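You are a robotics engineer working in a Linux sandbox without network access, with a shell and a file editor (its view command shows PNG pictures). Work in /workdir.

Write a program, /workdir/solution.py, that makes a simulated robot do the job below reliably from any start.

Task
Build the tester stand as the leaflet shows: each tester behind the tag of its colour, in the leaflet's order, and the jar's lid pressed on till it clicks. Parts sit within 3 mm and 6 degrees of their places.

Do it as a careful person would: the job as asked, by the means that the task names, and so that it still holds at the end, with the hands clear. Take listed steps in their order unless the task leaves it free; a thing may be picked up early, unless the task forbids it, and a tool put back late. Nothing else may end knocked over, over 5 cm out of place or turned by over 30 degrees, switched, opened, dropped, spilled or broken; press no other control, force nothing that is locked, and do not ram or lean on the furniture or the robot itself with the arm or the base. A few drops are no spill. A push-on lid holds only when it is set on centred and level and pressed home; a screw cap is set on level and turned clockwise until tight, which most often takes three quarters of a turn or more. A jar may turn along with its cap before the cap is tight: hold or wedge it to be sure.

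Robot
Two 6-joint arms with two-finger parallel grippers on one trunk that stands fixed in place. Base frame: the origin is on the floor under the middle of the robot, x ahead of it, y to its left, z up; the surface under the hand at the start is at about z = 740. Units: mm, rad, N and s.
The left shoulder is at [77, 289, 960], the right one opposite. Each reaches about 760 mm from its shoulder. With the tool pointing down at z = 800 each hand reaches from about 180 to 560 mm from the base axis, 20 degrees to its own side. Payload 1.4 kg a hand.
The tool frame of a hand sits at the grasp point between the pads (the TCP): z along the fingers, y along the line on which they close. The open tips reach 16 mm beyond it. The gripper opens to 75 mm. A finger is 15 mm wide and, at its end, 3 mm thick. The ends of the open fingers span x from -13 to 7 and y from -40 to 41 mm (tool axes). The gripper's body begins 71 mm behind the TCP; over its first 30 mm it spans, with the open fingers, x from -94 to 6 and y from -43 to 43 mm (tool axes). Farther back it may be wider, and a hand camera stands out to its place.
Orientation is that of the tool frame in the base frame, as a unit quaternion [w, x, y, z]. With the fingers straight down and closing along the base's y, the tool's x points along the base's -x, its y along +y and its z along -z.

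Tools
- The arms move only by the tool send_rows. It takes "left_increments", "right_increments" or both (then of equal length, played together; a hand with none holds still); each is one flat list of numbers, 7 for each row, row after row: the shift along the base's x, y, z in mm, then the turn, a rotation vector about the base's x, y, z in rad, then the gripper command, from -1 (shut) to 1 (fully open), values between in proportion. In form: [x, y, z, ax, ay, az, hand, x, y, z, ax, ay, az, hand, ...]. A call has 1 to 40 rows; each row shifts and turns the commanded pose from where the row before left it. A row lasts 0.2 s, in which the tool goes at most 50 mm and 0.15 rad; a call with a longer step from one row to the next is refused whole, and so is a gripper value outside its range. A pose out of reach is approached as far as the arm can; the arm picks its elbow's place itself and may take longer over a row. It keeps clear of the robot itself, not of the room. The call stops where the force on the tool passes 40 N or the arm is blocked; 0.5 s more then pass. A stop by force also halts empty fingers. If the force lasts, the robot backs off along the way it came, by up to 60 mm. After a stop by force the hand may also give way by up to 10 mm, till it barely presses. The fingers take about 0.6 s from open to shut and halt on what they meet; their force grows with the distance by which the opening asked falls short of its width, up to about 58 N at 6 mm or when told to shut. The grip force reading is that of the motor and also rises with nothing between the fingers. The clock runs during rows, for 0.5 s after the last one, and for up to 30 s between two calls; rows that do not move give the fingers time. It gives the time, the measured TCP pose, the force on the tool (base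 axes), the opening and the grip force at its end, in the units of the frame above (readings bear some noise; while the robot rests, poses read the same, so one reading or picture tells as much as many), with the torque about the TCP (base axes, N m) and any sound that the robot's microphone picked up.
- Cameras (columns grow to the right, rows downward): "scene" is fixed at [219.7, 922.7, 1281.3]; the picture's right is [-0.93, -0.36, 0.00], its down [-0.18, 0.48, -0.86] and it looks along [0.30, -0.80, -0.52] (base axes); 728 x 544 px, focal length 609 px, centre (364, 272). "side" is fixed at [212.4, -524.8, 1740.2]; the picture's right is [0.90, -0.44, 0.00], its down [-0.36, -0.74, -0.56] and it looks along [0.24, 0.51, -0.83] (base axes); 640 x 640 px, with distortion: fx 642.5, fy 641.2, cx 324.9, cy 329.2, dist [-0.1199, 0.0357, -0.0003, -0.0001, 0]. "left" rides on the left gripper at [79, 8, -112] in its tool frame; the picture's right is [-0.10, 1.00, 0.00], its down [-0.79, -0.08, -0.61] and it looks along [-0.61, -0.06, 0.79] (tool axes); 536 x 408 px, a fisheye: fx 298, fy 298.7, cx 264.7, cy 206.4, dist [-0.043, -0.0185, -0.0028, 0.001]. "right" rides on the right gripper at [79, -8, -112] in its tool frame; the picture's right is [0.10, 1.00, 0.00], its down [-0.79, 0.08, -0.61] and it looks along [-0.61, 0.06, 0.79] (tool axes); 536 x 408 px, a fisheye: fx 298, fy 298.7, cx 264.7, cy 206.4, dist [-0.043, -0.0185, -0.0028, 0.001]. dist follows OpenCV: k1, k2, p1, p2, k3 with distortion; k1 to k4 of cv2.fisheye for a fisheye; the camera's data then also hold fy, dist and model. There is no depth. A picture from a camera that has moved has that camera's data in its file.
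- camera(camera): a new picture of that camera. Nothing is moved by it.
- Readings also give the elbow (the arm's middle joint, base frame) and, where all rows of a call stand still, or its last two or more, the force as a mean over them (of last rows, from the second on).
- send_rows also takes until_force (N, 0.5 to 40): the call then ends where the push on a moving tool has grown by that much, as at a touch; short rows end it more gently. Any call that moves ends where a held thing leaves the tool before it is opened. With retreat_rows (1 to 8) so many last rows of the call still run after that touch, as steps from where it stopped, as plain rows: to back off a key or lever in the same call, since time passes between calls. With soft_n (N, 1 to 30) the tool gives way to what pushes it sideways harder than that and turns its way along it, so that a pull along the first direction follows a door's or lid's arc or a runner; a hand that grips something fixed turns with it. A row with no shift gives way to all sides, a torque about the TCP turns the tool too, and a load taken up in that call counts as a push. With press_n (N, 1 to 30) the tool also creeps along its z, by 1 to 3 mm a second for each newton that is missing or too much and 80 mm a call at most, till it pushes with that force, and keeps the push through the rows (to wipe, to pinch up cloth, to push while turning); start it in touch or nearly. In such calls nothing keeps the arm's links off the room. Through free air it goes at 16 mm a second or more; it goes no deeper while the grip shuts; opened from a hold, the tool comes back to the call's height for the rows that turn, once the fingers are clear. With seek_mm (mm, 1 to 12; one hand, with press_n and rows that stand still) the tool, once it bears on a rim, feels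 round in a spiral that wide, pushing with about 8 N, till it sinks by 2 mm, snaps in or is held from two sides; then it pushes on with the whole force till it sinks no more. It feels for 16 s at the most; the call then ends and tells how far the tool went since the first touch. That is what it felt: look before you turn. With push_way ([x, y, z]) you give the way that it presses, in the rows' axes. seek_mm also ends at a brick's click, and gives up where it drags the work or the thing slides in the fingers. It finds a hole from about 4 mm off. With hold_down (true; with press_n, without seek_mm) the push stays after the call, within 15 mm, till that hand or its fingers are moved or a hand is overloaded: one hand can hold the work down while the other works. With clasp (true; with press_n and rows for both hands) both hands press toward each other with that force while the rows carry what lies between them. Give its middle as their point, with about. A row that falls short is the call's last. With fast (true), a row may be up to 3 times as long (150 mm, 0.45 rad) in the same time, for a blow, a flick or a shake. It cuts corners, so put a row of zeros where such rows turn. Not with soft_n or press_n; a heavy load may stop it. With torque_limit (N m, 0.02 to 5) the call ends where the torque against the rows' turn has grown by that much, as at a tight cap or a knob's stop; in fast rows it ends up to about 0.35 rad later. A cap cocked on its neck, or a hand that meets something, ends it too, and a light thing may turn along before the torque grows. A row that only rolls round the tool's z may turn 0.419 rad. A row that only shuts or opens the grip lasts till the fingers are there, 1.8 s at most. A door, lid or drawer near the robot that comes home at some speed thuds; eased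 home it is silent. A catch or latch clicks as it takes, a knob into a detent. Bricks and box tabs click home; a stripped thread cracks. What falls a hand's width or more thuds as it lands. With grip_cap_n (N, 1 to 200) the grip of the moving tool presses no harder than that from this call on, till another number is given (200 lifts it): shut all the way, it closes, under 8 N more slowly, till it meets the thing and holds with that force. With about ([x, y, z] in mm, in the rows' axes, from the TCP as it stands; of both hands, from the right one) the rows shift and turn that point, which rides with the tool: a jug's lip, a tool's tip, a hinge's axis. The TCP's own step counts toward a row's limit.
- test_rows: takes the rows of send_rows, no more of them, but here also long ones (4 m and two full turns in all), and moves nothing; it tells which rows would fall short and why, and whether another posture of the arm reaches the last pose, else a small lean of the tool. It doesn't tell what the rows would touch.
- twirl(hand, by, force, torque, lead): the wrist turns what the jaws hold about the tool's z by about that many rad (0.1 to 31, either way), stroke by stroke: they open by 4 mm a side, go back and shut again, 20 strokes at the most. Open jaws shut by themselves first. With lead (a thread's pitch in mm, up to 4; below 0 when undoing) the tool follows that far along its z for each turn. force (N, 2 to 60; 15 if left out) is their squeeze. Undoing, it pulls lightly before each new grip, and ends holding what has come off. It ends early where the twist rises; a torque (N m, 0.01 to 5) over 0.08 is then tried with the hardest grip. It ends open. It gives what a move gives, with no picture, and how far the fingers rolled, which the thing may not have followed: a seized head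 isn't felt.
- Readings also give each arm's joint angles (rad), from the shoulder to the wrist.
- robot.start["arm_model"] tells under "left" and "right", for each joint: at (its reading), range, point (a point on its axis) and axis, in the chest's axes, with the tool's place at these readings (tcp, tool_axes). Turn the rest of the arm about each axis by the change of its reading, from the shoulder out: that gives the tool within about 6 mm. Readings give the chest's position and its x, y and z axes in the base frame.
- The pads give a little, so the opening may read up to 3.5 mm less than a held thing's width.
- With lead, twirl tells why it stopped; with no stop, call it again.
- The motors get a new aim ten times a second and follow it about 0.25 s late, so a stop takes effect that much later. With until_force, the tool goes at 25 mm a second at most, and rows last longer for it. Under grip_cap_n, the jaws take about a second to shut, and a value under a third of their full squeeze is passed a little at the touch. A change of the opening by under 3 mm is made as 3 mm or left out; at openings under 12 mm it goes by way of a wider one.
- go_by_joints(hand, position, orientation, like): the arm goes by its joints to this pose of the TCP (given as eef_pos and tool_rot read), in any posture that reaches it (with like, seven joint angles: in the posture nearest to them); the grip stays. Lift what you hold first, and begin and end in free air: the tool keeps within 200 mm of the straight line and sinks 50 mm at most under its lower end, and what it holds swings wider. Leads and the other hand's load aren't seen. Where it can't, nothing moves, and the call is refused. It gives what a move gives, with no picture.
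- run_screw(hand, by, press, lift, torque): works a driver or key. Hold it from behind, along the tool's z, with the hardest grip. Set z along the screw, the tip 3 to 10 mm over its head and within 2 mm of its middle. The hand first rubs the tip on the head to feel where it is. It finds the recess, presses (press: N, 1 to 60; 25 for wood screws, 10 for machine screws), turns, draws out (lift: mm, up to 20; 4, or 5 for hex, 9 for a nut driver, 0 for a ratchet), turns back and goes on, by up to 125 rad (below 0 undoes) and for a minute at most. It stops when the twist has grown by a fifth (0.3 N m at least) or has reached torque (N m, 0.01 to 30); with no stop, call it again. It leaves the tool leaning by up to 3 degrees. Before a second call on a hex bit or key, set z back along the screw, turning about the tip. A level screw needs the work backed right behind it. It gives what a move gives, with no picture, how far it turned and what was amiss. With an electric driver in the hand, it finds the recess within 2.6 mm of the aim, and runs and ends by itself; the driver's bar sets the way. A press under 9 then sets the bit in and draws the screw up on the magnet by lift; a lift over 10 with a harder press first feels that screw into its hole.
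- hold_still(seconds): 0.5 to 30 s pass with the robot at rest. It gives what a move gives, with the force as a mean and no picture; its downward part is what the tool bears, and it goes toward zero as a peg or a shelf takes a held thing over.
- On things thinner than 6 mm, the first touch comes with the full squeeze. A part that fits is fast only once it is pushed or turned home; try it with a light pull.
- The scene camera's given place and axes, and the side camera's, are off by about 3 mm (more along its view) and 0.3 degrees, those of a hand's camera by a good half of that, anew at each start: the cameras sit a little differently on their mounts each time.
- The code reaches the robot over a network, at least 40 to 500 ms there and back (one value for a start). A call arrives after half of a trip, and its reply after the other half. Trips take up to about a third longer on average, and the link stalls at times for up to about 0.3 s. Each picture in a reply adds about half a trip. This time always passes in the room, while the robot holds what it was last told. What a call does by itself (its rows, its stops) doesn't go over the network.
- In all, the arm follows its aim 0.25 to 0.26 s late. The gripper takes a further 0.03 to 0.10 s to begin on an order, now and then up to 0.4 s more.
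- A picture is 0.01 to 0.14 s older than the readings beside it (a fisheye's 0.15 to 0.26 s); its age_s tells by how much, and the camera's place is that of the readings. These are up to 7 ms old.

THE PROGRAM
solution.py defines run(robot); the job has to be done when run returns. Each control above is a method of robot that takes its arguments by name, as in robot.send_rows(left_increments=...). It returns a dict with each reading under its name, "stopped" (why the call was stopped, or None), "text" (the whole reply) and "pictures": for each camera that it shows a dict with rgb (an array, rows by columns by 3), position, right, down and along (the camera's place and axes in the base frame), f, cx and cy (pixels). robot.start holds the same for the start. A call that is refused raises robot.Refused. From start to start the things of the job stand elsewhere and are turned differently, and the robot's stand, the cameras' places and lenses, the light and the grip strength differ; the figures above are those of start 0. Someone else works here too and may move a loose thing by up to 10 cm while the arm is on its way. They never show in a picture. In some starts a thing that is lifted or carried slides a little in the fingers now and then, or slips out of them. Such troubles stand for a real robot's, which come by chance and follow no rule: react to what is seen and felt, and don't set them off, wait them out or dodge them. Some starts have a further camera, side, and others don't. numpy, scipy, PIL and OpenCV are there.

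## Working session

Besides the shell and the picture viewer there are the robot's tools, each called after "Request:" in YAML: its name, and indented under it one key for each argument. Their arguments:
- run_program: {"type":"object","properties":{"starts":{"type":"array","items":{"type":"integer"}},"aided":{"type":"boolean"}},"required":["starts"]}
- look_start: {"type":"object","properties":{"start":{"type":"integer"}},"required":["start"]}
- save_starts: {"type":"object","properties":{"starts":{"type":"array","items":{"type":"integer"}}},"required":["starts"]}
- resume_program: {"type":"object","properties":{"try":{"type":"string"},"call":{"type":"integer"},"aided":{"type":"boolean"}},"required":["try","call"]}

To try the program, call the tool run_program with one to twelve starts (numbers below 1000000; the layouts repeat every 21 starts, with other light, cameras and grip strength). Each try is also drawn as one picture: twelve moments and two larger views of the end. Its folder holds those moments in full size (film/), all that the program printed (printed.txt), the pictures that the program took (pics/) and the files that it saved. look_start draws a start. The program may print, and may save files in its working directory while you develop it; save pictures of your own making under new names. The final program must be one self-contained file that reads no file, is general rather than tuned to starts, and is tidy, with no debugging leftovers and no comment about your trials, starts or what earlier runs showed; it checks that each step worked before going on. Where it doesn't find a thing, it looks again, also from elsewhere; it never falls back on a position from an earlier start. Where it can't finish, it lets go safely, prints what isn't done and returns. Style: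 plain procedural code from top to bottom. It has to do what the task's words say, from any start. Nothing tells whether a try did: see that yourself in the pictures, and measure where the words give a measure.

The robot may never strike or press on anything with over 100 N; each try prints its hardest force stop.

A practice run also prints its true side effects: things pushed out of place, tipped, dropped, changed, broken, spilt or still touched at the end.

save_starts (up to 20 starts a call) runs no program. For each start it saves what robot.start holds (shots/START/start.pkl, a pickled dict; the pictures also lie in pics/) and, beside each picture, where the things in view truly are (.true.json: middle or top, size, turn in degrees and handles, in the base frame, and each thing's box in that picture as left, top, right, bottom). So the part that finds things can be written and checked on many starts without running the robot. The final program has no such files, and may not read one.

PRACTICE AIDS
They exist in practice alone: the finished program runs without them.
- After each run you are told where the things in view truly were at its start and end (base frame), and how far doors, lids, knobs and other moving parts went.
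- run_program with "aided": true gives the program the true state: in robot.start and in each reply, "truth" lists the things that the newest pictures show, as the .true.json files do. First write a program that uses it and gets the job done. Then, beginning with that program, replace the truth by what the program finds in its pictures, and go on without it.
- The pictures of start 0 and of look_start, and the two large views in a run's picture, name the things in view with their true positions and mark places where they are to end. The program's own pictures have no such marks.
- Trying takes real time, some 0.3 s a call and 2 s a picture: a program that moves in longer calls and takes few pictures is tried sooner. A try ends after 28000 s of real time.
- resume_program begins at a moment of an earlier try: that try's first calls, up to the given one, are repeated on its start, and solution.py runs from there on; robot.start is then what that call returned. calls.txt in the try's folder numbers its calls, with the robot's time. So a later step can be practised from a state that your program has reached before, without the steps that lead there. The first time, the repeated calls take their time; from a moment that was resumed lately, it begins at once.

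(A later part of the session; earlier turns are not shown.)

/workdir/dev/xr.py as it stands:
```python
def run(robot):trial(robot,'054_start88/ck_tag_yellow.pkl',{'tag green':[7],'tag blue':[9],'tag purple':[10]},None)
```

View /workdir/viz/v.png

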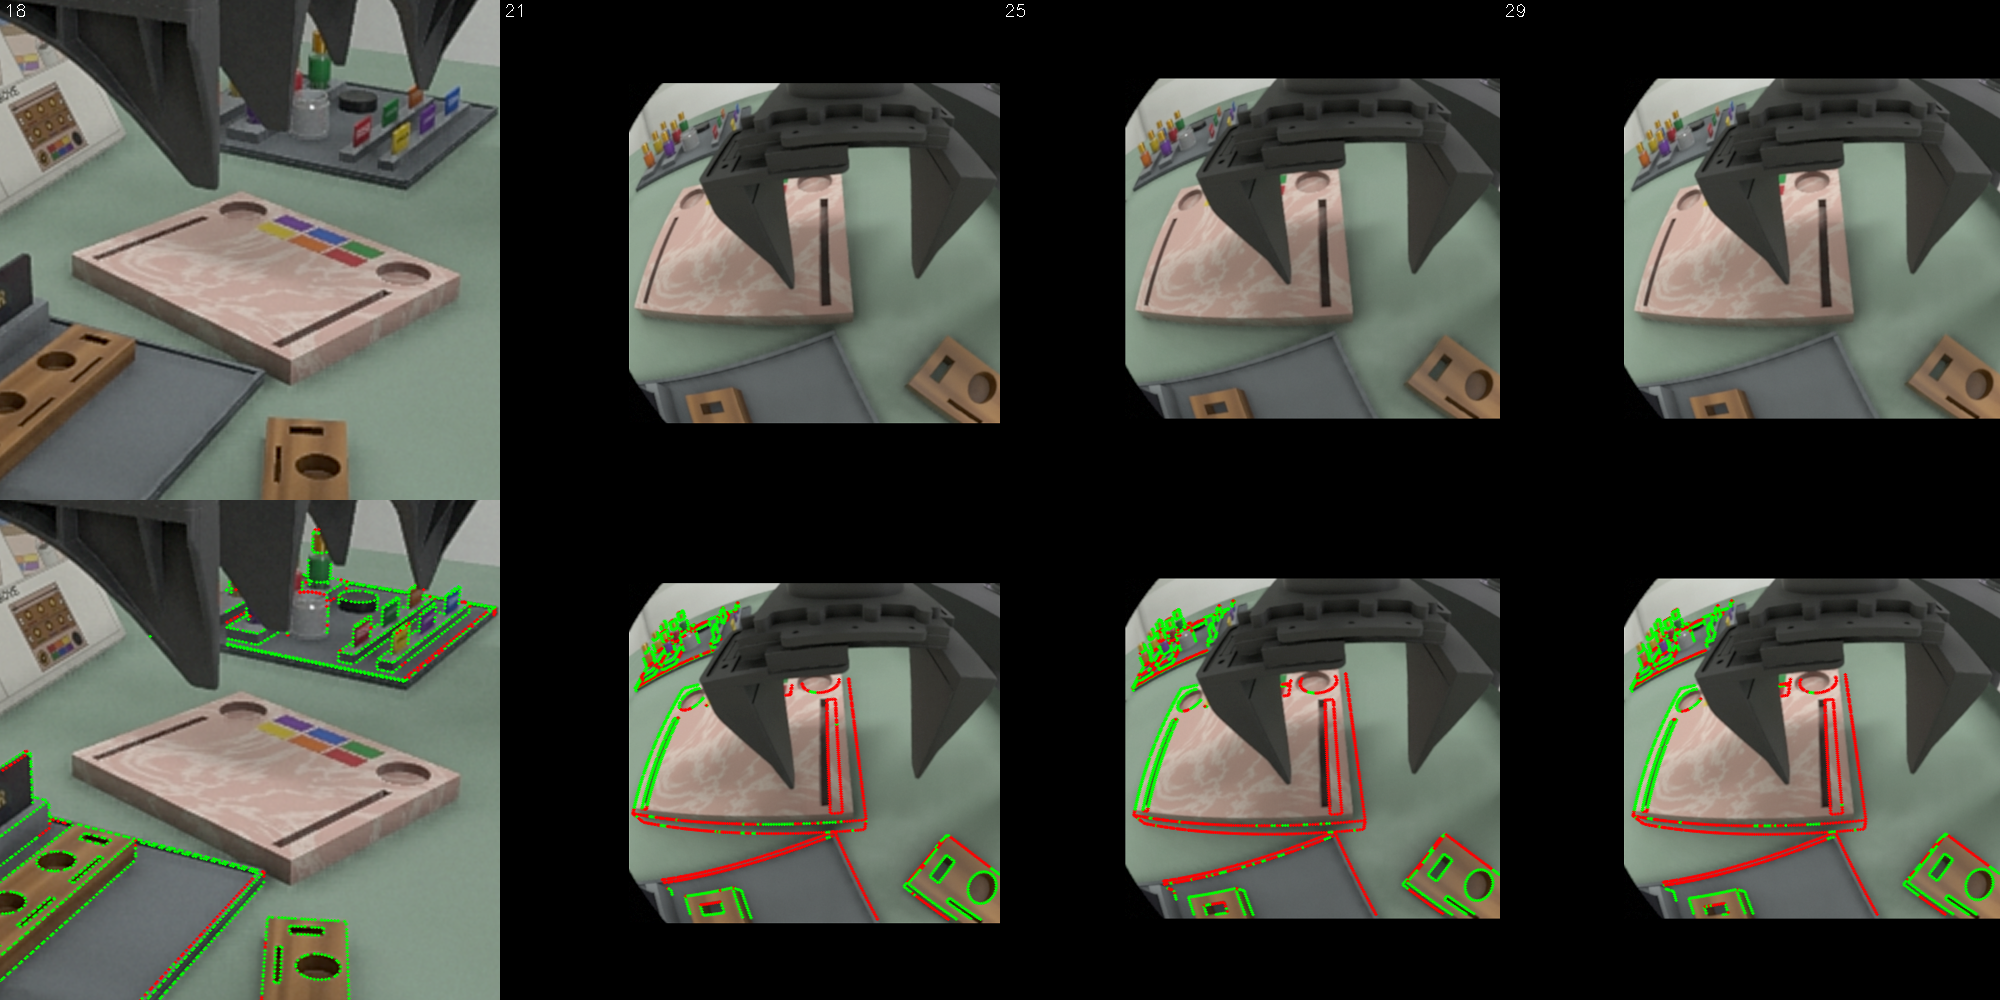

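```bash
cd /workdir && ls && wc src/*.py && cat b.sh mk.sh lg.sh tr.sh
```

```text
b.sh
ba1.pkl
bak
dev
dims.json
kin.pkl
lg.sh
mk.sh
pics
runs
shots
solution.py
src
start0
tools
tr.sh
viz
   113    445   7424 src/dev.py
   214   1000   6852 src/p1_geo.py
   230   1642  11662 src/p2_model.py
   393   2249  17308 src/p3_sight.py
   322   1784  13918 src/p4_arm.py
   325   2184  17082 src/p5_find.py
   352   2631  17905 src/p6_plan.py
   360   2138  16741 src/p7_hand.py
   178   1030   7863 src/p8_drag.py
    66    234   2189 src/p9_job.py
  2553  15337 118944 total
#!/bin/sh
cat src/p[0-9]*.py src/dev.py "$@" > solution.py && python -c "import ast;ast.parse(open('solution.py').read())"
#!/bin/sh
# mk.sh RUN_startN tag 'drops' ['names'] : dev build that resumes at a checkpoint
echo "def run(robot):trial(robot,'$1/ck_$2.pkl',$3,${4:-None})" > dev/xr.py; ./b.sh dev/xr.py
grep -h "checkpoint $(echo $2 | tr _ ' ') call" runs/$1/log.txt | tail -1
#!/bin/sh
# lg.sh RUN[_startN] PATTERN-to-drop [from-call]
grep -hEv "KEYS|${2:-checkpoint}" runs/$1/log.txt | sed -E "s/  +/ /g; s/\[ /[/g; s/ \]/]/g; s/array//; s/[{}']//g; s/ [0-9.]+s$//; s/^\[([0-9]+) [0-9]+s\]/\1/; s/([0-9]\.[0-9])[0-9]+/\1/g" | awk -v f=${3:-0} '$1>=f' | cut -c1-150
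#!/bin/sh
# tr.sh RUN : troubles of a batch
grep -HE "TROUBLE|!!|RELAY|CRASH${2:+|$2}" runs/$1_*/log.txt | sed -E 's/runs.[0-9]+_start//; s/.log.txt:\[([0-9]+) [0-9]+s\]/ \1/; s/TROUBLE//; s/  +/ /g; s/([0-9]\.[0-9])[0-9]+/\1/g' | cut -c1-120 | awk '{k=$1" "$3$4$5$6$7; if(k!=p)print; p=k}'
```

```bash
cd /workdir && cat src/p5_find.py
```

```text
# ---------------------------------------------------------- finding things

STOCK = {
    'left tray': {'side 1': (-55, 45, 90), 'side 2': (-55, 88, 90), 'board': (0, 0, 0)},
    'right tray': {
        'tester purple': (-70, 0, 0), 'tester red': (0, 0, 0), 'tester green': (70, 0, 0),
        'tester orange': (-70, 60, 0), 'tester yellow': (0, 60, 0), 'tester blue': (70, 60, 0),
        'tag red': (-70, -114, 0), 'tag green': (0, -114, 0), 'tag orange': (70, -114, 0),
        'tag yellow': (-70, -154, 0), 'tag purple': (0, -154, 0), 'tag blue': (70, -154, 0)}}
SOCKET_FLOOR, TRAY_FLOOR = 8.0, 6.0
ROUND, PLATES = ('tester', 'cup', 'jar', 'lid'), ('side', 'board', 'tag')
LEANS = dict(step=[35, -35, 90, -90, 150, 180], tester=[70, 90, 110], cup=[90], jar=[90], lid=[25])
WAISTS = dict(tag=15, cup=25, jar=22)


def kind_of(name):
    return name.split()[0]


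def declare_things():
    """Makes a node for each thing; none of them is found yet."""
    for name in ('right tray', 'left tray', 'plinth', 'jar', 'lid', 'cup', 'step 1', 'step 2'):
        put(name, None, shift(z=TABLE), on_surface(1, 1))
        NODES[name].update(lost=True, seen=False)
    for tray, parts in STOCK.items():
        for name, (x, y, yaw) in parts.items():
            put(name, tray, shift(x, y, SOCKET_FLOOR) @ turn(z=yaw), spread(0.4, 0.4, 0.2, 0.3, 0.3, 0.3), True)


def map_cells(points):
    """The columns and rows of points on a map of the table with 2 mm to a cell."""
    return np.clip((points[..., :2] + (0, 560)) / 2, 0, (499, 639)).astype(np.int32)


def map_values(field, points):
    cells = map_cells(points)
    return field[cells[..., 1], cells[..., 0]]


def relief(name):
    """A map of the height of all that stands on the table, but for one thing."""
    heights = np.full((640, 500), TABLE, np.float32)
    solids = [apply(W, skin(solid)) for form, W in on_table(name) for solid in form['solids']]
    for points in sorted(solids, key=lambda points: points[:, 2].max()):
        cv2.fillConvexPoly(heights, cv2.convexHull(map_cells(points)), points[:, 2].max())
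    return heights


def resting(name, posture, spots, heights):
    """Shifts that bring a thing in some posture to rest on the heights at these spots."""
    points = apply(posture, NODES[name]['shape']['skin'])
    return np.c_[spots, (map_values(heights, spots[:, None] + points[:, :2]) - points[:, 2]).max(1)]


def note_fallen(name):
    """Marks a thing as lost, a little over the highest thing that it may have come down on."""
    hang(name, None)
    heights, points = cv2.dilate(relief(name), np.ones((61, 61))), skin_of(name)
    fall = max(0, (points[:, 2] - map_values(heights, points)).min() - 30)
    NODES[name].update(lost=True, T=shift(z=-fall) @ where(name))


def over(name, points, margin=0.0):
    """Which points of the table lie under a thing."""
    local, form = apply(inv(where(name)), np.c_[points, np.full(len(points), TABLE)]), NODES[name]['shape']
    return ((local > form['low'] - margin) & (local < form['high'] + margin))[:, :2].all(1)


def may_have_fallen(name):
    return NODES[name]['seen'] and name not in ('plinth', *STOCK)


def floor_under(points, name):
    """What a thing would be on at these points: a tray, the plinth, the table (None), or 'taken'."""
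    floors, fallen = np.where(points[:, 0] < LEAFLET, None, 'taken'), may_have_fallen(name)
    for thing in [thing for thing in things() if name not in lineage(thing) and lineage(thing)[-1] not in HANDS]:
        if thing in STOCK or (thing == 'plinth' and fallen):
            floors[over(thing, points) & (floors != 'taken')] = 'taken' if name in ('plinth', *STOCK) else thing
        elif not fallen or kind_of(thing) == kind_of(name) or 'plinth' not in lineage(thing):
            floors[over(thing, points, 0 if fallen else 10)] = 'taken'
    return floors


def alone(name, floor):
    """The scenery with nothing but a thing on its floor."""
    return {key: (NODES[key]['shape'], where(key)) for key in family(name) + [floor] * (floor in things())}


def breadth(name):
    """Turns the x axis into the one that a part topples about, and y into the way in which it falls."""
    return turn(z=0 if kind_of(name) in ('board', 'tag', 'step') else 90)


def postures(name):
    """The ways in which a thing may rest, about its middle. Those that look alike stay as they were."""
    kind, leans = kind_of(name), [0]
    if may_have_fallen(name):
        leans += [20, 45, 70, 90, -20, -45, -70, -90] if kind in PLATES else LEANS[kind]
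    yaws = np.arange(-180, 180, 5 if NODES[name]['shape']['high'][0] > 100 else 10)
    if name in STOCK or kind in ('board', 'tag'):
        yaws = np.arange(-120, -59, 5) if name in STOCK else yaw_of(where(name)) + yaws[abs(yaws) < 90]
    return [turn(z=yaw) @ breadth(name) @ turn(x=lean) @ inv(breadth(name)) @ shift(z=-middle_of(name)[2])
            for lean in leans for yaw in (yaws if lean or kind not in ROUND else [0])]


def tint_of(pic):
    """By how much (log) the colours of a picture differ from the paints."""
    C, pixels = where(pic['node']), RNG.random((800, 2)) * pic['rgb'].shape[1::-1]
    depth, colour, _ = cast(scenery().values(), C[:3, 3], sight_line(pic, pixels) @ C[:3, :3].T)
    known = in_picture(pic, pixels) & (depth > 150) & (colour != PAINT['wall']).any(1)
    change = log_colour(colours_at(pic, 1.5, pixels)) - log_colour(colour)
    return np.median(np.vstack([change[known], np.zeros(3)]), 0)


def unexplained(pic):
    """A mask of the pixels that show none of the known parts."""
    mask, to_camera = np.ones(pic['rgb'].shape[:2], np.uint8), inv(where(pic['node']))
    for form, W in on_table('plinth', *STOCK):
        for points in (apply(to_camera @ W, skin(solid)) for solid in form['solids']):
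            if (points[:, 2] > 0.3 * norm(points)).all():
                cv2.fillConvexPoly(mask, cv2.convexHull(project(pic, points).astype(np.int32)), 0)
    return mask


def likeness(pic, pixels, colours, tint):
    """How much (up to 1) pixels are like some colours, in light or in shade."""
    change = log_colour(colours_at(pic, 1.5, pixels)) - log_colour(colours) - tint
    shade = change.mean(-1, keepdims=True)
    return np.exp(-norm(shade / 0.7) ** 2 - norm((change - shade) / 0.35) ** 2)


def paint_scores(pic, name, moves, tint, mask):
    """How well the colours of a thing's faces fit (up to 1) when it is shifted by each of the moves."""
    C, form, W = where(pic['node']), NODES[name]['shape'], where(name)
    rays = unit(apply(W, RNG.uniform(form['low'], form['high'], (40, 3))) - C[:3, 3])
    depth, colour, item = cast([(form, W)], C[:3, 3], rays)
    pixels = project(pic, ((depth[:, None] * rays)[item == 0] + moves[:, None]) @ C[:3, :3])
    column, row = np.clip(pixels.astype(int), 0, np.subtract(mask.shape[::-1], 1)).transpose(2, 0, 1)
    return (likeness(pic, pixels, colour[item == 0], tint) * mask[row, column]).sum(1) / max(1, (item == 0).sum())


def guesses(pic, name, centre, reach, heights):
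    """Likely poses of a thing within a box, best first, by a coarse match of its edges and colours."""
    form, C, tint, mask = NODES[name]['shape'], where(pic['node']), tint_of(pic), unexplained(pic)
    step = np.clip(norm(form['high'] - form['low']) / 28, 3.5, 9)
    grid = np.meshgrid(*(np.arange(c - r, c + r + 1, step) for c, r in zip(centre, reach)))
    grid = np.stack(grid, -1).reshape(-1, 2)
    floors, rays = floor_under(grid, name), np.c_[grid, map_values(heights, grid) + 15] - C[:3, 3]
    shown = in_picture(pic, project(pic, rays @ C[:3, :3]), -30) & (unit(rays) @ C[:3, 2] > 0.4) & (floors != 'taken')
    if kind_of(name) in ROUND:
        shown &= cast(scenery().values(), C[:3, 3], unit(rays))[0] > norm(rays) - 20
    tiles = (grid - grid[0]) // (0.4 * np.median(norm(rays))) @ [1, 100] + 0.5 * floors.astype(bool)
    memory, found, ways = remember(), [], postures(name)
    for tile, posture in itertools.product(np.unique(tiles[shown]), ways):
        mine = shown & (tiles == tile)
        spots = resting(name, posture, grid[mine], heights)
        middle = spots[norm(spots - spots.mean(0)).argmin()]
        NODES[name].update(parent=None, T=pose(middle) @ posture, lost=False)
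        s = edge_samples(dict(pic, wide=True), family(name), alone(name, floors[mine][0]), 4.0)
        if len(s['item']) >= 8:
            s = subset(s, np.argsort(-s['sure'] * RNG.random(len(s['sure'])))[:90])
            points = (apply(inv(C), s['point']) + ((spots - middle) @ C[:3, :3])[:, None]).astype(np.float32)
            pixels = project(pic, points)
            blur = float(np.clip(round(0.7 * step * pic['f'] / norm(middle - C[:3, 3])), 1.5, 7))
            score = edge_scores(pic, s, pixels, blur) * in_picture(pic, pixels).mean(1)
            top = np.argsort(-score)[:100 if may_have_fallen(name) else 12]
            if may_have_fallen(name):
                lofty = np.clip((spots[top, 2] - TABLE - 25) / 150, 0, 0.25)
                score[top] *= (1 - lofty) * min(1, s['sure'].sum() / 25) ** 0.5
                score[top] *= 0.3 + paint_scores(pic, name, spots[top] - middle, tint, mask)
            found += [(score[k], pose(spots[k]) @ posture) for k in top if score[k] > 0.25]
    restore(memory)
    best = []
    for _, W in sorted(found, key=lambda guess: -guess[0])[:2000]:
        if len(best) < 6 + len(ways) / 40 and all(max(np.divide(apart(W, V), (3 * step, 20))) > 1 for V in best):
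            best.append(W)
    return best


def try_guess(pic, name, W, cov=None):
    """Fits a thing from a guess, and leaves the filter as it was.

    The outcome tells how well it fits, how sure the find is, the pose with its spread, and the filter's state.
    """
    memory, outcome, fallen = remember(), dict(share=0.0, sure=0.0), may_have_fallen(name)
    doubt = spread(6, 6, 6, 8, 8, 6) if fallen else on_surface(6, 4)
    for _ in range(2 if cov is None else 1):
        restore(memory)
        floor = holder_of(name) or floor_under(apply(W, [middle_of(name)])[:, :2], name)[0]
        if floor == 'taken':
            return outcome
        put(name, floor, inv(where(floor)) @ W, in_own_frame(name, W, doubt) if cov is None else cov + np.eye(6) * 1e-4)
        NODES[name].update(lost=False, seen=True)
        share, W = fit(pic, family(name), 0.3), where(name)
        if share < 0.3:
            break
    points = skin_of(name)
    afloat = floor not in HANDS and (points[:, 2] - map_values(relief(name), points)).min() > 12
    share *= points[:, 2].min() > TABLE - 8 and not afloat
    shown = len(edge_samples(pic, family(name), scenery())['item'])
    whole = len(edge_samples(dict(pic, wide=True), family(name), alone(name, floor))['item'])
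    states = NODES[name]['states']
    needed = max(0.65 * whole, 50 if cov is None or not fallen else 28)
    outcome.update(share=share, sure=share * min(1, shown / needed), edges=shown,
                   pose=W, cov=BELIEF['cov'][states, states], state=remember())
    restore(memory)
    log('   guess', name, apply(W, middle_of(name)).round(), np.degrees(np.arccos(0.999999 * W[2, 2])).round(), yaw_of(W).round(), round(share, 2), shown, whole)
    return outcome


def colour_lead(pic, name, W):
    """By how much the colours of a picture fit better with a thing at the pose W, where the two poses differ."""
    C, form, poses = where(pic['node']), NODES[name]['shape'], (W, where(name))
    rays = unit(np.vstack([apply(V, RNG.uniform(form['low'], form['high'], (1500, 3))) for V in poses]) - C[:3, 3])
    new, old = (cast({**scenery(), name: (form, V)}.values(), C[:3, 3], rays)[1] for V in poses)
    pixels, tint = project(pic, rays @ C[:3, :3]), tint_of(pic)
    telling = (norm(new - old) > 10) & in_picture(pic, pixels)
    return (likeness(pic, pixels, new, tint) - likeness(pic, pixels, old, tint)) @ telling / (telling.sum() + 100)


def turn_if_reversed(pic, name):
    """Some things look nearly the same when turned round, or when they lie end for end; this keeps the better way."""
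    kind, node = kind_of(name), NODES[name]
    if kind in WAISTS and where(name)[2, 2] < 0.7 and not holder_of(name):
        reversal = shift(z=2 * WAISTS[kind]) @ turn(x=180)
        if colour_lead(pic, name, where(name) @ reversal) > 0.25:
            put(name, node['parent'], node['T'] @ reversal, spread(2, 2, 2, 2, 2, 2))
            return True
    elif kind in ('plinth', 'step') and (inv(where(name)) @ where(pic['node']))[2, 3] > 50:
        ahead, reverse = (try_guess(pic, name, where(name) @ turn(z=yaw)) for yaw in (0, 180))
        if reverse['sure'] > max(ahead['sure'], 0.6):
            restore(reverse['state'])
            return True
    return False


def merit_of(outcome):
    return outcome['share'] * outcome['edges'] ** 0.15


def accept(pic, name, outcomes):
    """Keeps the best find that is sure enough. Less is asked of glass and brass, whose edges show poorly."""
    bar = 0.66 if kind_of(name) == 'tester' else 0.7 if name == 'cup' and may_have_fallen(name) else 0.78
    sound = [outcome for outcome in outcomes if outcome['sure'] > bar]
    if sound:
        restore(max(sound, key=merit_of)['state'])
        turn_if_reversed(pic, name)


def hunting_grounds(name):
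    """The middle and the half size of the parts of the table where a thing is looked for, in turn."""
    x, y, *reach = {'right tray': (590, -220, 100, 170), 'left tray': (560, 420, 100, 170),
                    'plinth': (500, 100, 130, 180)}.get(name, (420, 380, 190, 200))
    if name not in ('plinth', *STOCK) and kind_of(name) != 'step':
        tray = 'left tray' if name == 'cup' or name in STOCK['left tray'] else 'right tray'
        (x, y), reach = where(tray)[:2, 3], (170, 150)
    grounds = [(*where(name)[:2, 3], 140, 140)] * NODES[name]['seen'] + [(x, y, *reach)]
    grounds += [(480, band, 280, 220) for band in sorted((-320, 80, 480), key=lambda band: abs(band - y))]
    return np.reshape(grounds, (-1, 2, 2))


def look_at(points, stay, slant):
    camera = min(HANDS, key=lambda hand: norm(points.mean(0) - ARM[hand]['base']) + 1000 * bool(held(hand)))
    watch(camera, points, stay=stay, slant=slant)
    return look(camera)


def search(pic, name, centre, reach, checked):
    """Searches a picture for a lost thing. A doubtful find, or one that may have fallen, needs a second look."""
    heights, outcomes = cv2.erode(relief(name), np.ones((5, 5))), []
    for W in [where(name)] * NODES[name]['seen'] + guesses(pic, name, centre, reach, heights):
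        outcomes.append(try_guess(pic, name, W))
        if outcomes[-1]['sure'] > 0.88 and not may_have_fallen(name):
            break
    if not may_have_fallen(name):
        accept(pic, name, outcomes)
    hints = sorted((outcome for outcome in outcomes if outcome['share'] > 0.64), key=lambda hint: -merit_of(hint))
    for points in [apply(hint['pose'], NODES[name]['shape']['skin']) for hint in hints[:2]]:
        if NODES[name]['lost'] and sum(norm(points.mean(0) - earlier) < 15 for earlier in checked) < 2:
            checked.append(points.mean(0))
            pic = look_at(points, -1, 0.8)
            accept(pic, name, [try_guess(pic, name, hint['pose'], hint['cov']) for hint in hints])


def find(name):
    """Looks for a lost thing with the fixed cameras, and with a hand's from several places."""
    for hand in HANDS:
        room = gap(arm_balls(hand, joints(hand)), unknown())
        if room < 15:
            glide(hand, shift(z=25 - room) @ where(hand))
    views, checked = [(0, 0), *ROBOT['fixed'], (-0.6, -0.4), (0.3, 0.6), (0.3, -0.6)], []
    if kind_of(name) not in ROUND and not may_have_fallen(name):
        views.sort(key=lambda view: view not in ROBOT['fixed'])
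    for (centre, reach), view in itertools.product(hunting_grounds(name), views):
        if view in ROBOT['fixed']:
            pic = look(view)
        else:
            square = list(itertools.product((-90, 0, 90), (-90, 0, 90), [TABLE + 15]))
            pic = look_at(np.r_[centre + view * reach, 0] + square, -1 if any(view) else 0.03, 1.2)
        search(pic, name, centre, reach, checked)
        if not NODES[name]['lost']:
            return


def find_lost(*needed):
    """Finds these things and what they stand on, where they are lost."""
    for name in [link for name in needed for link in lineage(name)[::-1]]:
        if NODES[name]['lost']:
            find(name)
        if NODES[name]['lost']:
            raise Trouble(f'the {name} cannot be found')


def expect(camera, name, leeway=10):
    """Looks at a thing; if it, or what it stands on, has gone by more than leeway (mm), the plan is void."""
    before, pic, root = NODES[name]['T'], look(camera, name, SHIFTS), lineage(name)[-1]
    if turn_if_reversed(pic, name):
        raise Trouble(f'the {name} lies the other way round')
    if UNSEEN < pic['share'][name] < 0.5:
        NODES[root if root in pic['astray'] else name]['lost'] = root not in HANDS
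        raise Trouble(f'the {name} is not where it was')
    if apart(before, NODES[name]['T'])[0] > leeway:
        raise Trouble(f'the {name} has shifted')
```

```bash
cd /workdir && cat src/p7_hand.py src/p9_job.py
```

```text
# ---------------------------------------------------------------- handling

def view_merit(hand, T, points, busy, slant):
    """How well a hand at T sees points past the balls of the busy arm; slant is the cost of a flat view."""
    q, miss = solve(hand, T)
    if miss > 1 or slack(hand, q) < 0.1:
        return -10.0
    balls, C = arm_balls(hand, q), T @ NODES['camera ' + hand]['T']
    room = min(gap(balls, obstacles(), 40), ball_gap(balls, busy) - 25)
    rays, ranges, centres = unit(points - C[:3, 3]), norm(points - C[:3, 3]), busy[:, :3] - C[:3, 3]
    along = rays @ centres.T
    hidden = ((norm(centres) ** 2 - along ** 2 < busy[:, 3] ** 2) & (along < ranges[:, None] - 10)).any(1)
    fingers = [(SHAPES['finger +'], T @ shift(y=37)), (SHAPES['finger -'], T @ shift(y=-37)), (SHAPES['palm'], T)]
    hidden |= cast(FURNITURE + on_table() + fingers, C[:3, 3], rays)[0] < ranges - 10
    hidden |= (abs(rays @ C[:3, 0]) > 0.68) | (abs(rays @ C[:3, 1]) > 0.58)
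    return 1 - hidden.mean() - ranges.mean() / 700 - slant * (1 + rays[:, 2].mean()) + min(room - 35, 0) / 15


def watch(hand, points, busy_poses=(), stay=0.12, slant=0.0):
    """Puts a free hand where its camera sees points, clear of the other hand's poses.

    Stay is the worth of not moving; below zero, it asks for a view from another side.
    """
    worker, middle = other(hand), points.mean(0)
    sight = unit(middle - where('camera ' + hand)[:3, 3])
    stances = [solve(worker, T)[0] for T in busy_poses] or [joints(worker)]
    busy = np.vstack([arm_balls(worker, q, load=False) for q in stances])
    options = [(view_merit(hand, where(hand), points, busy, slant) + stay, None)]
    for off, tilt, far in itertools.product(range(-60, 61, 20), (0, 15, 30, 45), (220, 280, 350, 430)):
        T = pointing(bearing(hand, middle) + off, tilt)
        T[:3, 3] = middle - apply(T, NODES['camera ' + hand]['T'][:3, 3] + far * unit([-0.27, 0, 1]))
        change = min(0.5, norm(sight - T[:3, :3] @ unit([-0.27, 0, 1])))
        options.append((view_merit(hand, T, points, busy, slant) + change * (stay < 0), T))
    for _, T in sorted(options, key=lambda option: -option[0])[:8]:
        spare, path = (0, []) if T is None else route(hand, T)
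        log('watch', hand, round(_, 2), None if T is None else six(T), round(spare))
        if spare > -6:
            if path:
                drive(hand, path)
            break
    if ARM[hand]['opening'] < 70:
        set_fingers(hand, 75)


def grip(hand, name, grasp, opening, width, hover=18):
    """Closes the fingers gently on a thing; grasp is the tool's pose in the thing's frame."""
    travel(hand, backed_off(where(name) @ grasp, hover + 25))
    expect(hand, name)
    if abs(ARM[hand]['opening'] - opening) > 2:
        set_fingers(hand, opening)
    glide(hand, backed_off(where(name) @ grasp, hover))
    expect(hand, name)
    settle(hand, backed_off(where(name) @ grasp, hover))
    log('over', name, (inv(where(name) @ grasp) @ where(hand))[1, 3].round(1))
    if abs((inv(where(name) @ grasp) @ where(hand))[1, 3]) > 7:
        glide(hand, backed_off(where(hand), 35), 8)
        raise Trouble(f'the fingers do not come over the {name}')
    glide(hand, where(name) @ grasp, 6)
    if name != 'plinth':
        look(hand, name, SHIFTS[:2])
    if settle(hand, where(name) @ grasp, 3.5, 2):
        rows = [joints(hand)] * 4
        if kind_of(name) in PLATES and not holder_of(name) and width > 10 and where(name)[2, 2] < 0.75:
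            drive(hand, rows, [spring(hand, rows[0], -force * UP) for force in (2, 3.5, 4.5, 4.5)])
            send(hand, [ARM[hand]['aim']] * 2, [-1, -1], grip_cap_n=14)
        else:
            set_fingers(hand, 0, grip_cap_n=14)
    log('shut', six(inv(where(name) @ grasp) @ where(hand)), ARM[hand]['opening'])
    ARM[hand]['hold'] = ARM[hand]['opening']
    if not max(1.0, width - 4) < ARM[hand]['hold'] < width + 2:
        let_go(hand, opening)
        loosen(name, freedom(name, 4))
        raise Trouble(f'the fingers missed the {name}')


def squeeze(hand):
    set_fingers(hand, 0, grip_cap_n=200)


def let_go(hand, opening):
    set_fingers(hand, opening)
    glide(hand, backed_off(where(hand), 50), 8)


def squared(name, grasp):
    """Notes that the fingers have centred and squared a part."""
    A = twist(grasp)
    H, E = np.zeros((3, len(BELIEF['cov']))), NODES[name]['T'] @ grasp
    loosen(name, A @ spread(0.5, 1 + abs(E[1, 3]) / 2, 0.5, 3, 1, 2) @ A.T)
    H[:, NODES[name]['states']] = twist(inv(grasp))[[1, 3, 5]]
    constrain(H, -np.r_[E[1, 3], rotvec(E[:3, :3])[[0, 2]]], [0.4, 0.012, 0.03])


HOVER = dict(side=30, step=22, board=38, tag=22, tester=28, cup=35, jar=30, lid=18)


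def pick(name, hand, grasp, aside, width):
    kind = kind_of(name)
    log('PICK', hand, name, grasp[:3, 3], np.degrees(np.arccos(-grasp[2, 2])).round(), width, aside[1,3])
    askew = solve(hand, shift(z=10) @ where(name) @ grasp)[1] > 5
    grip(hand, name, grasp @ aside, width + PICK_ROOM, width, HOVER[kind])
    hang(name, hand)
    if not askew:
        squeeze(hand)
    glide(hand, shift(z=ENTRY[kind][3] + 14) @ where(hand), 5)
    if askew:
        squeeze(hand)
    squared(name, grasp)


def set_down(holder, hand, name):
    """Stands a held part on the table or a tray, where a hand can take it on."""
    W = choose_place(holder, hand, name)
    log('SET DOWN', holder, six(W))
    ROBOT['spin'] = picking(holder, name, W, inv(NODES[name]['T']), ARM[holder]['hold'])[1]
    travel(holder, tool_for(name, shift(z=35) @ W))
    look(holder, name, SHIFTS)
    glide(holder, tool_for(name, shift(z=5) @ W), 6)
    settle(holder, tool_for(name, shift(z=5) @ W), 2, 2)
    play(holder, name, [(5, W, -1.5 * UP, (0, 0, 0)), (2, W, -1.5 * UP, (0, 0, 0))])
    set_fingers(holder, 0)
    floor = next((tray for tray in STOCK if W[2, 3] > TABLE and over(tray, W[None, :2, 3])[0]), None)
    W = shift(*where(name)[:2, 3], W[2, 3]) @ turn(z=yaw_of(where(name)))
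    put(name, floor, inv(where(floor)) @ W, on_surface(3, 2))
    let_go(holder, ARM[holder]['hold'] + PLACE_ROOM + 2)


def hand_over(name, W, grasp, width):
    """Passes a part to the other hand, which takes it at the pose W with a grasp."""
    giver = holder_of(name)
    taker = other(giver)
    log('HAND OVER', giver, six(W), six(grasp))
    park(taker)
    travel(giver, W @ inv(NODES[name]['T']))
    look(giver, name, SHIFTS)
    grip(taker, name, grasp, width + PICK_ROOM, width)
    hang(name, taker)
    squeeze(taker)
    let_go(giver, ARM[giver]['hold'] + PICK_ROOM)
    squared(name, grasp)
    look(giver, name, SHIFTS)


def regrip(hand, name):
    """Changes the hold on a part for one that suits its place: by way of the table, or else of the other hand."""
    for _ in range(5):
        if can_stand(name, inv(NODES[name]['T'])):
            park(other(holder_of(name)))
            set_down(holder_of(name), hand, name)
            park(other(hand))
            pick(name, *choose_grasp(hand, name, 0)[1:])
            return
        W, hold, last = next_hand_over(hand, name)
        hand_over(name, W, *hold)
        if last:
            return
    raise Trouble(f'the hold on the {name} does not get better')


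def well_held(hand, name):
    """Whether a hand holds a part by a grasp that was meant for its place, and still reaches that place."""
    return held(hand) and not ROBOT['makeshift'] and placing(hand, name, inv(NODES[name]['T']))[0] > -20


def take(hand, name, daring):
    """Gets a part into a hand. One that lies awkwardly is lifted in whatever way works, and gripped anew."""
    if not holder_of(name):
        ease, *way = choose_grasp(hand, name, daring)
        log('ease', round(ease, 1))
        ROBOT['makeshift'] = ease < (-30 if kind_of(name) in PLATES and where(name)[2, 2] > 0.9 else 3 * daring - 8)
        if ROBOT['makeshift']:
            way = choose_rescue(hand, name, daring)
            park(other(way[0]))
        pick(name, *way)
    if not well_held(hand, name):
        regrip(hand, name)
        ROBOT['makeshift'] = False
        park(other(hand))
        park(hand)


def unsteady_frame(degrees):
    """The sides have play in their slots, and the whole frame can lean with them."""
    mode = np.zeros(len(BELIEF['cov']))
    for name in FRAME:
        if NODES[name]['parent'] == 'plinth':
            mode[NODES[name]['states']] = sway(name), 0, 0, 0, kind_of(name) == 'side', 0
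            loosen(name, spread(0.1, 0.05, 0.02, 0.02, 0.2 * (kind_of(name) == 'side'), 0.02))
    BELIEF['cov'] += np.outer(mode, mode) * np.radians(degrees) ** 2


def note_seated(name):
    """Puts a part in its seat, with the play that it has there."""
    wobble = dict(tag=2.0, tester=1.5, cup=1.0, jar=1.0).get(kind_of(name), 0.2)
    put(name, BASES[name], inv(where(BASES[name])) @ seat_of(name),
        spread(0.4, 0.3, 0.1, wobble, 0.3 + wobble / 2, 0.3), True)


def tool_for(name, W):
    return W @ turn(z=ROBOT['spin']) @ inv(NODES[name]['T'])


def play(hand, name, keys):
    """Leads a held part through keys: rows, pose, force and the point it acts at (seat's axes)."""
    seat, poses, forces, points = seat_of(name), [], [], []
    last = (where(name) @ turn(z=-ROBOT['spin']), np.zeros(3), np.array(keys[0][3], float))
    for rows, W, force, point in keys:
        for f in np.arange(1, rows + 1) / rows:
            poses.append(blend(last[0], W, f))
            forces.append(seat[:3, :3] @ (last[1] + f * (force - last[1])))
            points.append(apply(poses[-1], last[2] + f * (point - last[2])))
        last = W, np.array(force, float), np.array(point, float)
    path = joint_path(hand, [tool_for(name, W) for W in poses])
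    return drive(hand, path, [spring(hand, *row) for row in zip(path, forces, points)])


def seat_error(name):
    return inv(seat_of(name)) @ where(name) @ turn(z=-ROBOT['spin'])


def proud(name):
    """How far (mm) the highest part of a thing's foot is above its seat."""
    form = NODES[name]['shape']
    foot = form['skin'][form['skin'][:, 2] < form['low'][2] + 0.1]
    return apply(seat_error(name), foot)[:, 2].max() - form['low'][2]


def circling(name, push):
    """Keys that work a part home: it is rocked, and drawn round in circles as wide as the frame's play."""
    form, keys = NODES[name]['shape'], []
    play_x, rock = frame_play(name) + 2 * (name in FRAME[2:]), np.minimum(3, 90 / form['high'][1::-1])
    for a in np.radians(np.arange(180, 720, 90)):
        W = seat_of(name) @ shift(x=play_x * np.cos(a)) @ turn(*rock * (np.sin(a), np.cos(a)))
        keys.append((3 + int(play_x / 4), W, (2.5 * np.cos(a), 2 * np.sin(a), -push), (0, 0, 0)))
    return keys


def watch_grip(camera, name):
    """Looks at a held part. If it has slid far, the way to its place has to be planned anew.

    A tester swings easily by its cap. The smaller parts show a slide only to the camera that carries them.
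    """
    before, tester = NODES[name]['T'], kind_of(name) == 'tester'
    if tester:
        loosen(name, in_fingers(name, spread(0.3, 0.1, 0.3, 0.2, 2 if held(camera) else 3, 0.2)))
    pic = look(camera, name, SHIFTS if held(camera) or tester or name in FRAME else (0,))
    log('inhand', six(inv(before) @ NODES[name]['T']))
    if apart(before, NODES[name]['T'])[1] > 7:
        raise Trouble(f'the {name} has slid in the fingers')
    return pic


def aim(hand, name):
    """Brings a held part just over its seat, by the pictures of both hands; returns whether it got there.

    A step comes in from the front, as there is no room behind it.
    """
    depth, standoff = ENTRY[kind_of(name)][3], 16 * (kind_of(name) == 'step')
    above = tool_for(name, entry_pose(name, depth + 31) @ shift(y=-standoff))
    travel(hand, above if solve(hand, above)[1] < 1 else shift(z=-13) @ above)
    loosen(name, spread(0.5, 0.5, 0.5, 0.5, 0.5, 0.5))
    watch_grip(hand, name)
    if name in FRAME:
        watch_grip(other(hand), name)
    glide(hand, tool_for(name, entry_pose(name, depth + 6) @ shift(y=-0.4 * standoff)), 6)
    cameras = (other(hand), hand) if kind_of(name) == 'tester' else (hand, other(hand))
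    pics = [watch_grip(camera, name) for camera in cameras]
    if all('plinth' in pic['astray'] for pic in pics):
        NODES['plinth']['lost'] = True
        raise Trouble('the stand is not where it was')
    near = settle(hand, tool_for(name, entry_pose(name, depth + 5)), 0.8)
    log('aimed', six(inv(entry_pose(name, depth + 5)) @ where(name) @ turn(z=-ROBOT['spin'])))
    return near


def press_lid(hand):
    """Presses the lid on, harder each time, and returns whether it has clicked."""
    for force in (10, 18, 26, 33):
        if ROBOT['clicked']:
            break
        level = seat_of('lid') @ shift(z=seat_error('lid')[2, 3]), -force * UP, (0, 0, 0)
        play(hand, 'lid', [(6, *level), (4, *level)])
        log('press', force, six(seat_error('lid')), ROBOT['reply'][hand + '_contact_force'])
    return ROBOT['clicked']


def feel_in(hand, name):
    """Sets the leading corner down, draws it against the rim, then rights the part and presses it."""
    corner, _, inset, depth = ENTRY[kind_of(name)]
    lead, bias = np.r_[corner, 0], -2.0 * np.r_[np.sign(inset), 0]
    home = seat_of(name), -3 * UP, (0, 0, 0)
    rim = depth - 10 * (name == 'board')
    keys = [(4, entry_pose(name, depth - 2), (0, 0, 0), lead), (2, entry_pose(name, rim - 2), -2.0 * UP, lead)]
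    if kind_of(name) == 'tag':
        give = pose(where('plinth')[:3, 0] * frame_play(BASES[name]))
        keys += [(4, entry_pose(name, rim - 3, 1, (1, 0)), (0, 2, -2), lead),
                 (3, entry_pose(name, rim - 4, (0.4, 1), (1, 0)), (0, 1, -2), lead),
                 (6, give @ entry_pose(name, rim - 4, (0.3, 1), 0), (3.5, 0.5, -1.5), lead),
                 (5, give @ entry_pose(name, depth / 3, 0, 0), (2, 0, -2.5), 0.5 * lead)]
    else:
        keys += [(5, entry_pose(name, rim - 3, 1, 0), bias - 2.0 * UP, lead),
                 (6, entry_pose(name, depth / 3, 0, 0), 0.5 * bias - 2.5 * UP, 0.5 * lead)]
    play(hand, name, keys + [(3, *home)])
    log('pressed', six(seat_error(name)), proud(name).round(1))
    if name == 'lid':
        return press_lid(hand)
    for push in (3, 6, 9):
        astray = kind_of(name) == 'tag' and abs(seat_error(name)[1, 3]) > 4
        if astray or proud(name) < (1 if push == 3 else 2.2) or (push > 3 and proud(name) > rim - 2):
            break
        play(hand, name, [(1, *home), *circling(name, push), (3, *home)])
        log('wiggled', six(seat_error(name)), proud(name).round(1))
    off = abs(seat_error(name)[:2, 3]) - (10 + frame_play(name), 6 if kind_of(name) in ('tag', 'board') else 14)
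    return -5 < proud(name) < 3.5 and off.max() < 0


def insert(hand, name, again):
    """Puts a held part in its seat. At a further attempt it is watched from elsewhere, and then gripped anew."""
    depth, skin_points = ENTRY[kind_of(name)][3], NODES[name]['shape']['skin']
    ROBOT['spin'] = placing(hand, name, inv(NODES[name]['T']))[1]
    hover, ROBOT['clicked'] = entry_pose(name, depth + 6), False
    watch(other(hand), apply(hover, skin_points[skin_points[:, 2] < 20]),
          [tool_for(name, shift(z=z) @ hover) for z in (-depth, 40)], -1 if again else 0.12)
    for _ in range(3):
        near = aim(hand, name)
        checkpoint(name + ' aim')
        if near and feel_in(hand, name):
            play(hand, name, [(4, ideal_seat(name) @ shift(z=seat_error(name)[2, 3]), -0.5 * UP, (0, 0, 0))])
            return
        set_fingers(hand, 0)
        glide(hand, shift(z=max(10, depth + 10 - seat_error(name)[2, 3])) @ where(hand), 5)
        unsteady_frame(2)
    ROBOT['makeshift'] = again and can_stand(name, inv(NODES[name]['T']))
    raise Trouble(f'the {name} does not go in')


def sits(hand, name):
    """Whether the pictures show a part in its seat. A doubt has to hold from a second place."""
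    for again in (False, True):
        if again:
            watch(hand, apply(seat_of(name), NODES[name]['shape']['skin']), stay=-1, slant=0.5)
        note_seated(name)
        unsteady_frame(2)
        shares = look(other(hand), name)['share'][name], look(hand, name, SHIFTS)['share'][name]
        log('DONE', name, six(seat_error(name)), 'lean', np.degrees(frame_lean()).round(1), true_error(name))
        if max(shares) > 0.58 and norm(seat_error(name)[:2, 3]) < 3 and proud(name) < 2.8:
            return True
    NODES[name]['lost'] = max(shares) <= 0.58
    return False


def release(hand, name):
    set_fingers(hand, 0)
    log('relaxed', six(seat_error(name)))
    note_seated(name)
    let_go(hand, WIDTH[kind_of(name)] + PLACE_ROOM)
    if not sits(hand, name):
        raise Trouble(f'the {name} does not sit in its place')


# ----------------------------------------------------------------- the job

def build(hand, name):
    """Puts one part in its place, starting again from wherever a trouble leaves it."""
    for attempt in range(10):
        find_lost(BASES[name], name)
        try:
            take(hand, name, min(attempt, 3))
            insert(hand, name, attempt > 0)
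            release(hand, name)
            return
        except Trouble as why:
            log('TROUBLE', why)
            print(f'Trying again, as {why}.')
    raise Trouble(f'the {name} could not be put in its place')


def survey():
    for name in [name for name, node in NODES.items() if node['lost']]:
        find(name)


def inspect():
    """Looks over the finished stand, and puts right the loose parts that have left their places."""
    points = apply(where('plinth'), list(itertools.product((-84, 0, 84), (-40, 45), (40, 100))))
    for hand in HANDS:
        watch(hand, points, stay=0)
    unsteady_frame(2)
    pics = [look(hand) for hand in HANDS]
    for name, hand, _, _ in build_order():
        if kind_of(name) in ('tag', 'tester', 'cup'):
            seen = max(fit(pic, [name]) for pic in pics)
            log('inspect', name, round(seen, 2))
            if seen < 0.5 and not sits(hand, name):
                build(hand, name)


def withdraw():
    """Sets down whatever is still held and takes the hands clear."""
    for hand in HANDS:
        try:
            if held(hand):
                set_down(hand, hand, held(hand))
            park(hand)
        except (Trouble, ROBOT['link'].Refused) as why:
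            print(f'The {hand} hand could not be taken clear: {why}.')


def run(robot):
    connect(robot)
    declare_things()
    left_to_do = ['plinth', *BASES, 'last check']
    try:
        survey()
        bring_plinth()
        left_to_do.remove('plinth')
        for name, hand, _, _ in build_order():
            build(hand, name)
            left_to_do.remove(name)
        inspect()
        print('The tester stand is built.')
    except (Trouble, robot.Refused, np.linalg.LinAlgError) as why:
        print(f'Stopped, as {why}. Not done: {", ".join(left_to_do)}.')
    withdraw()
```

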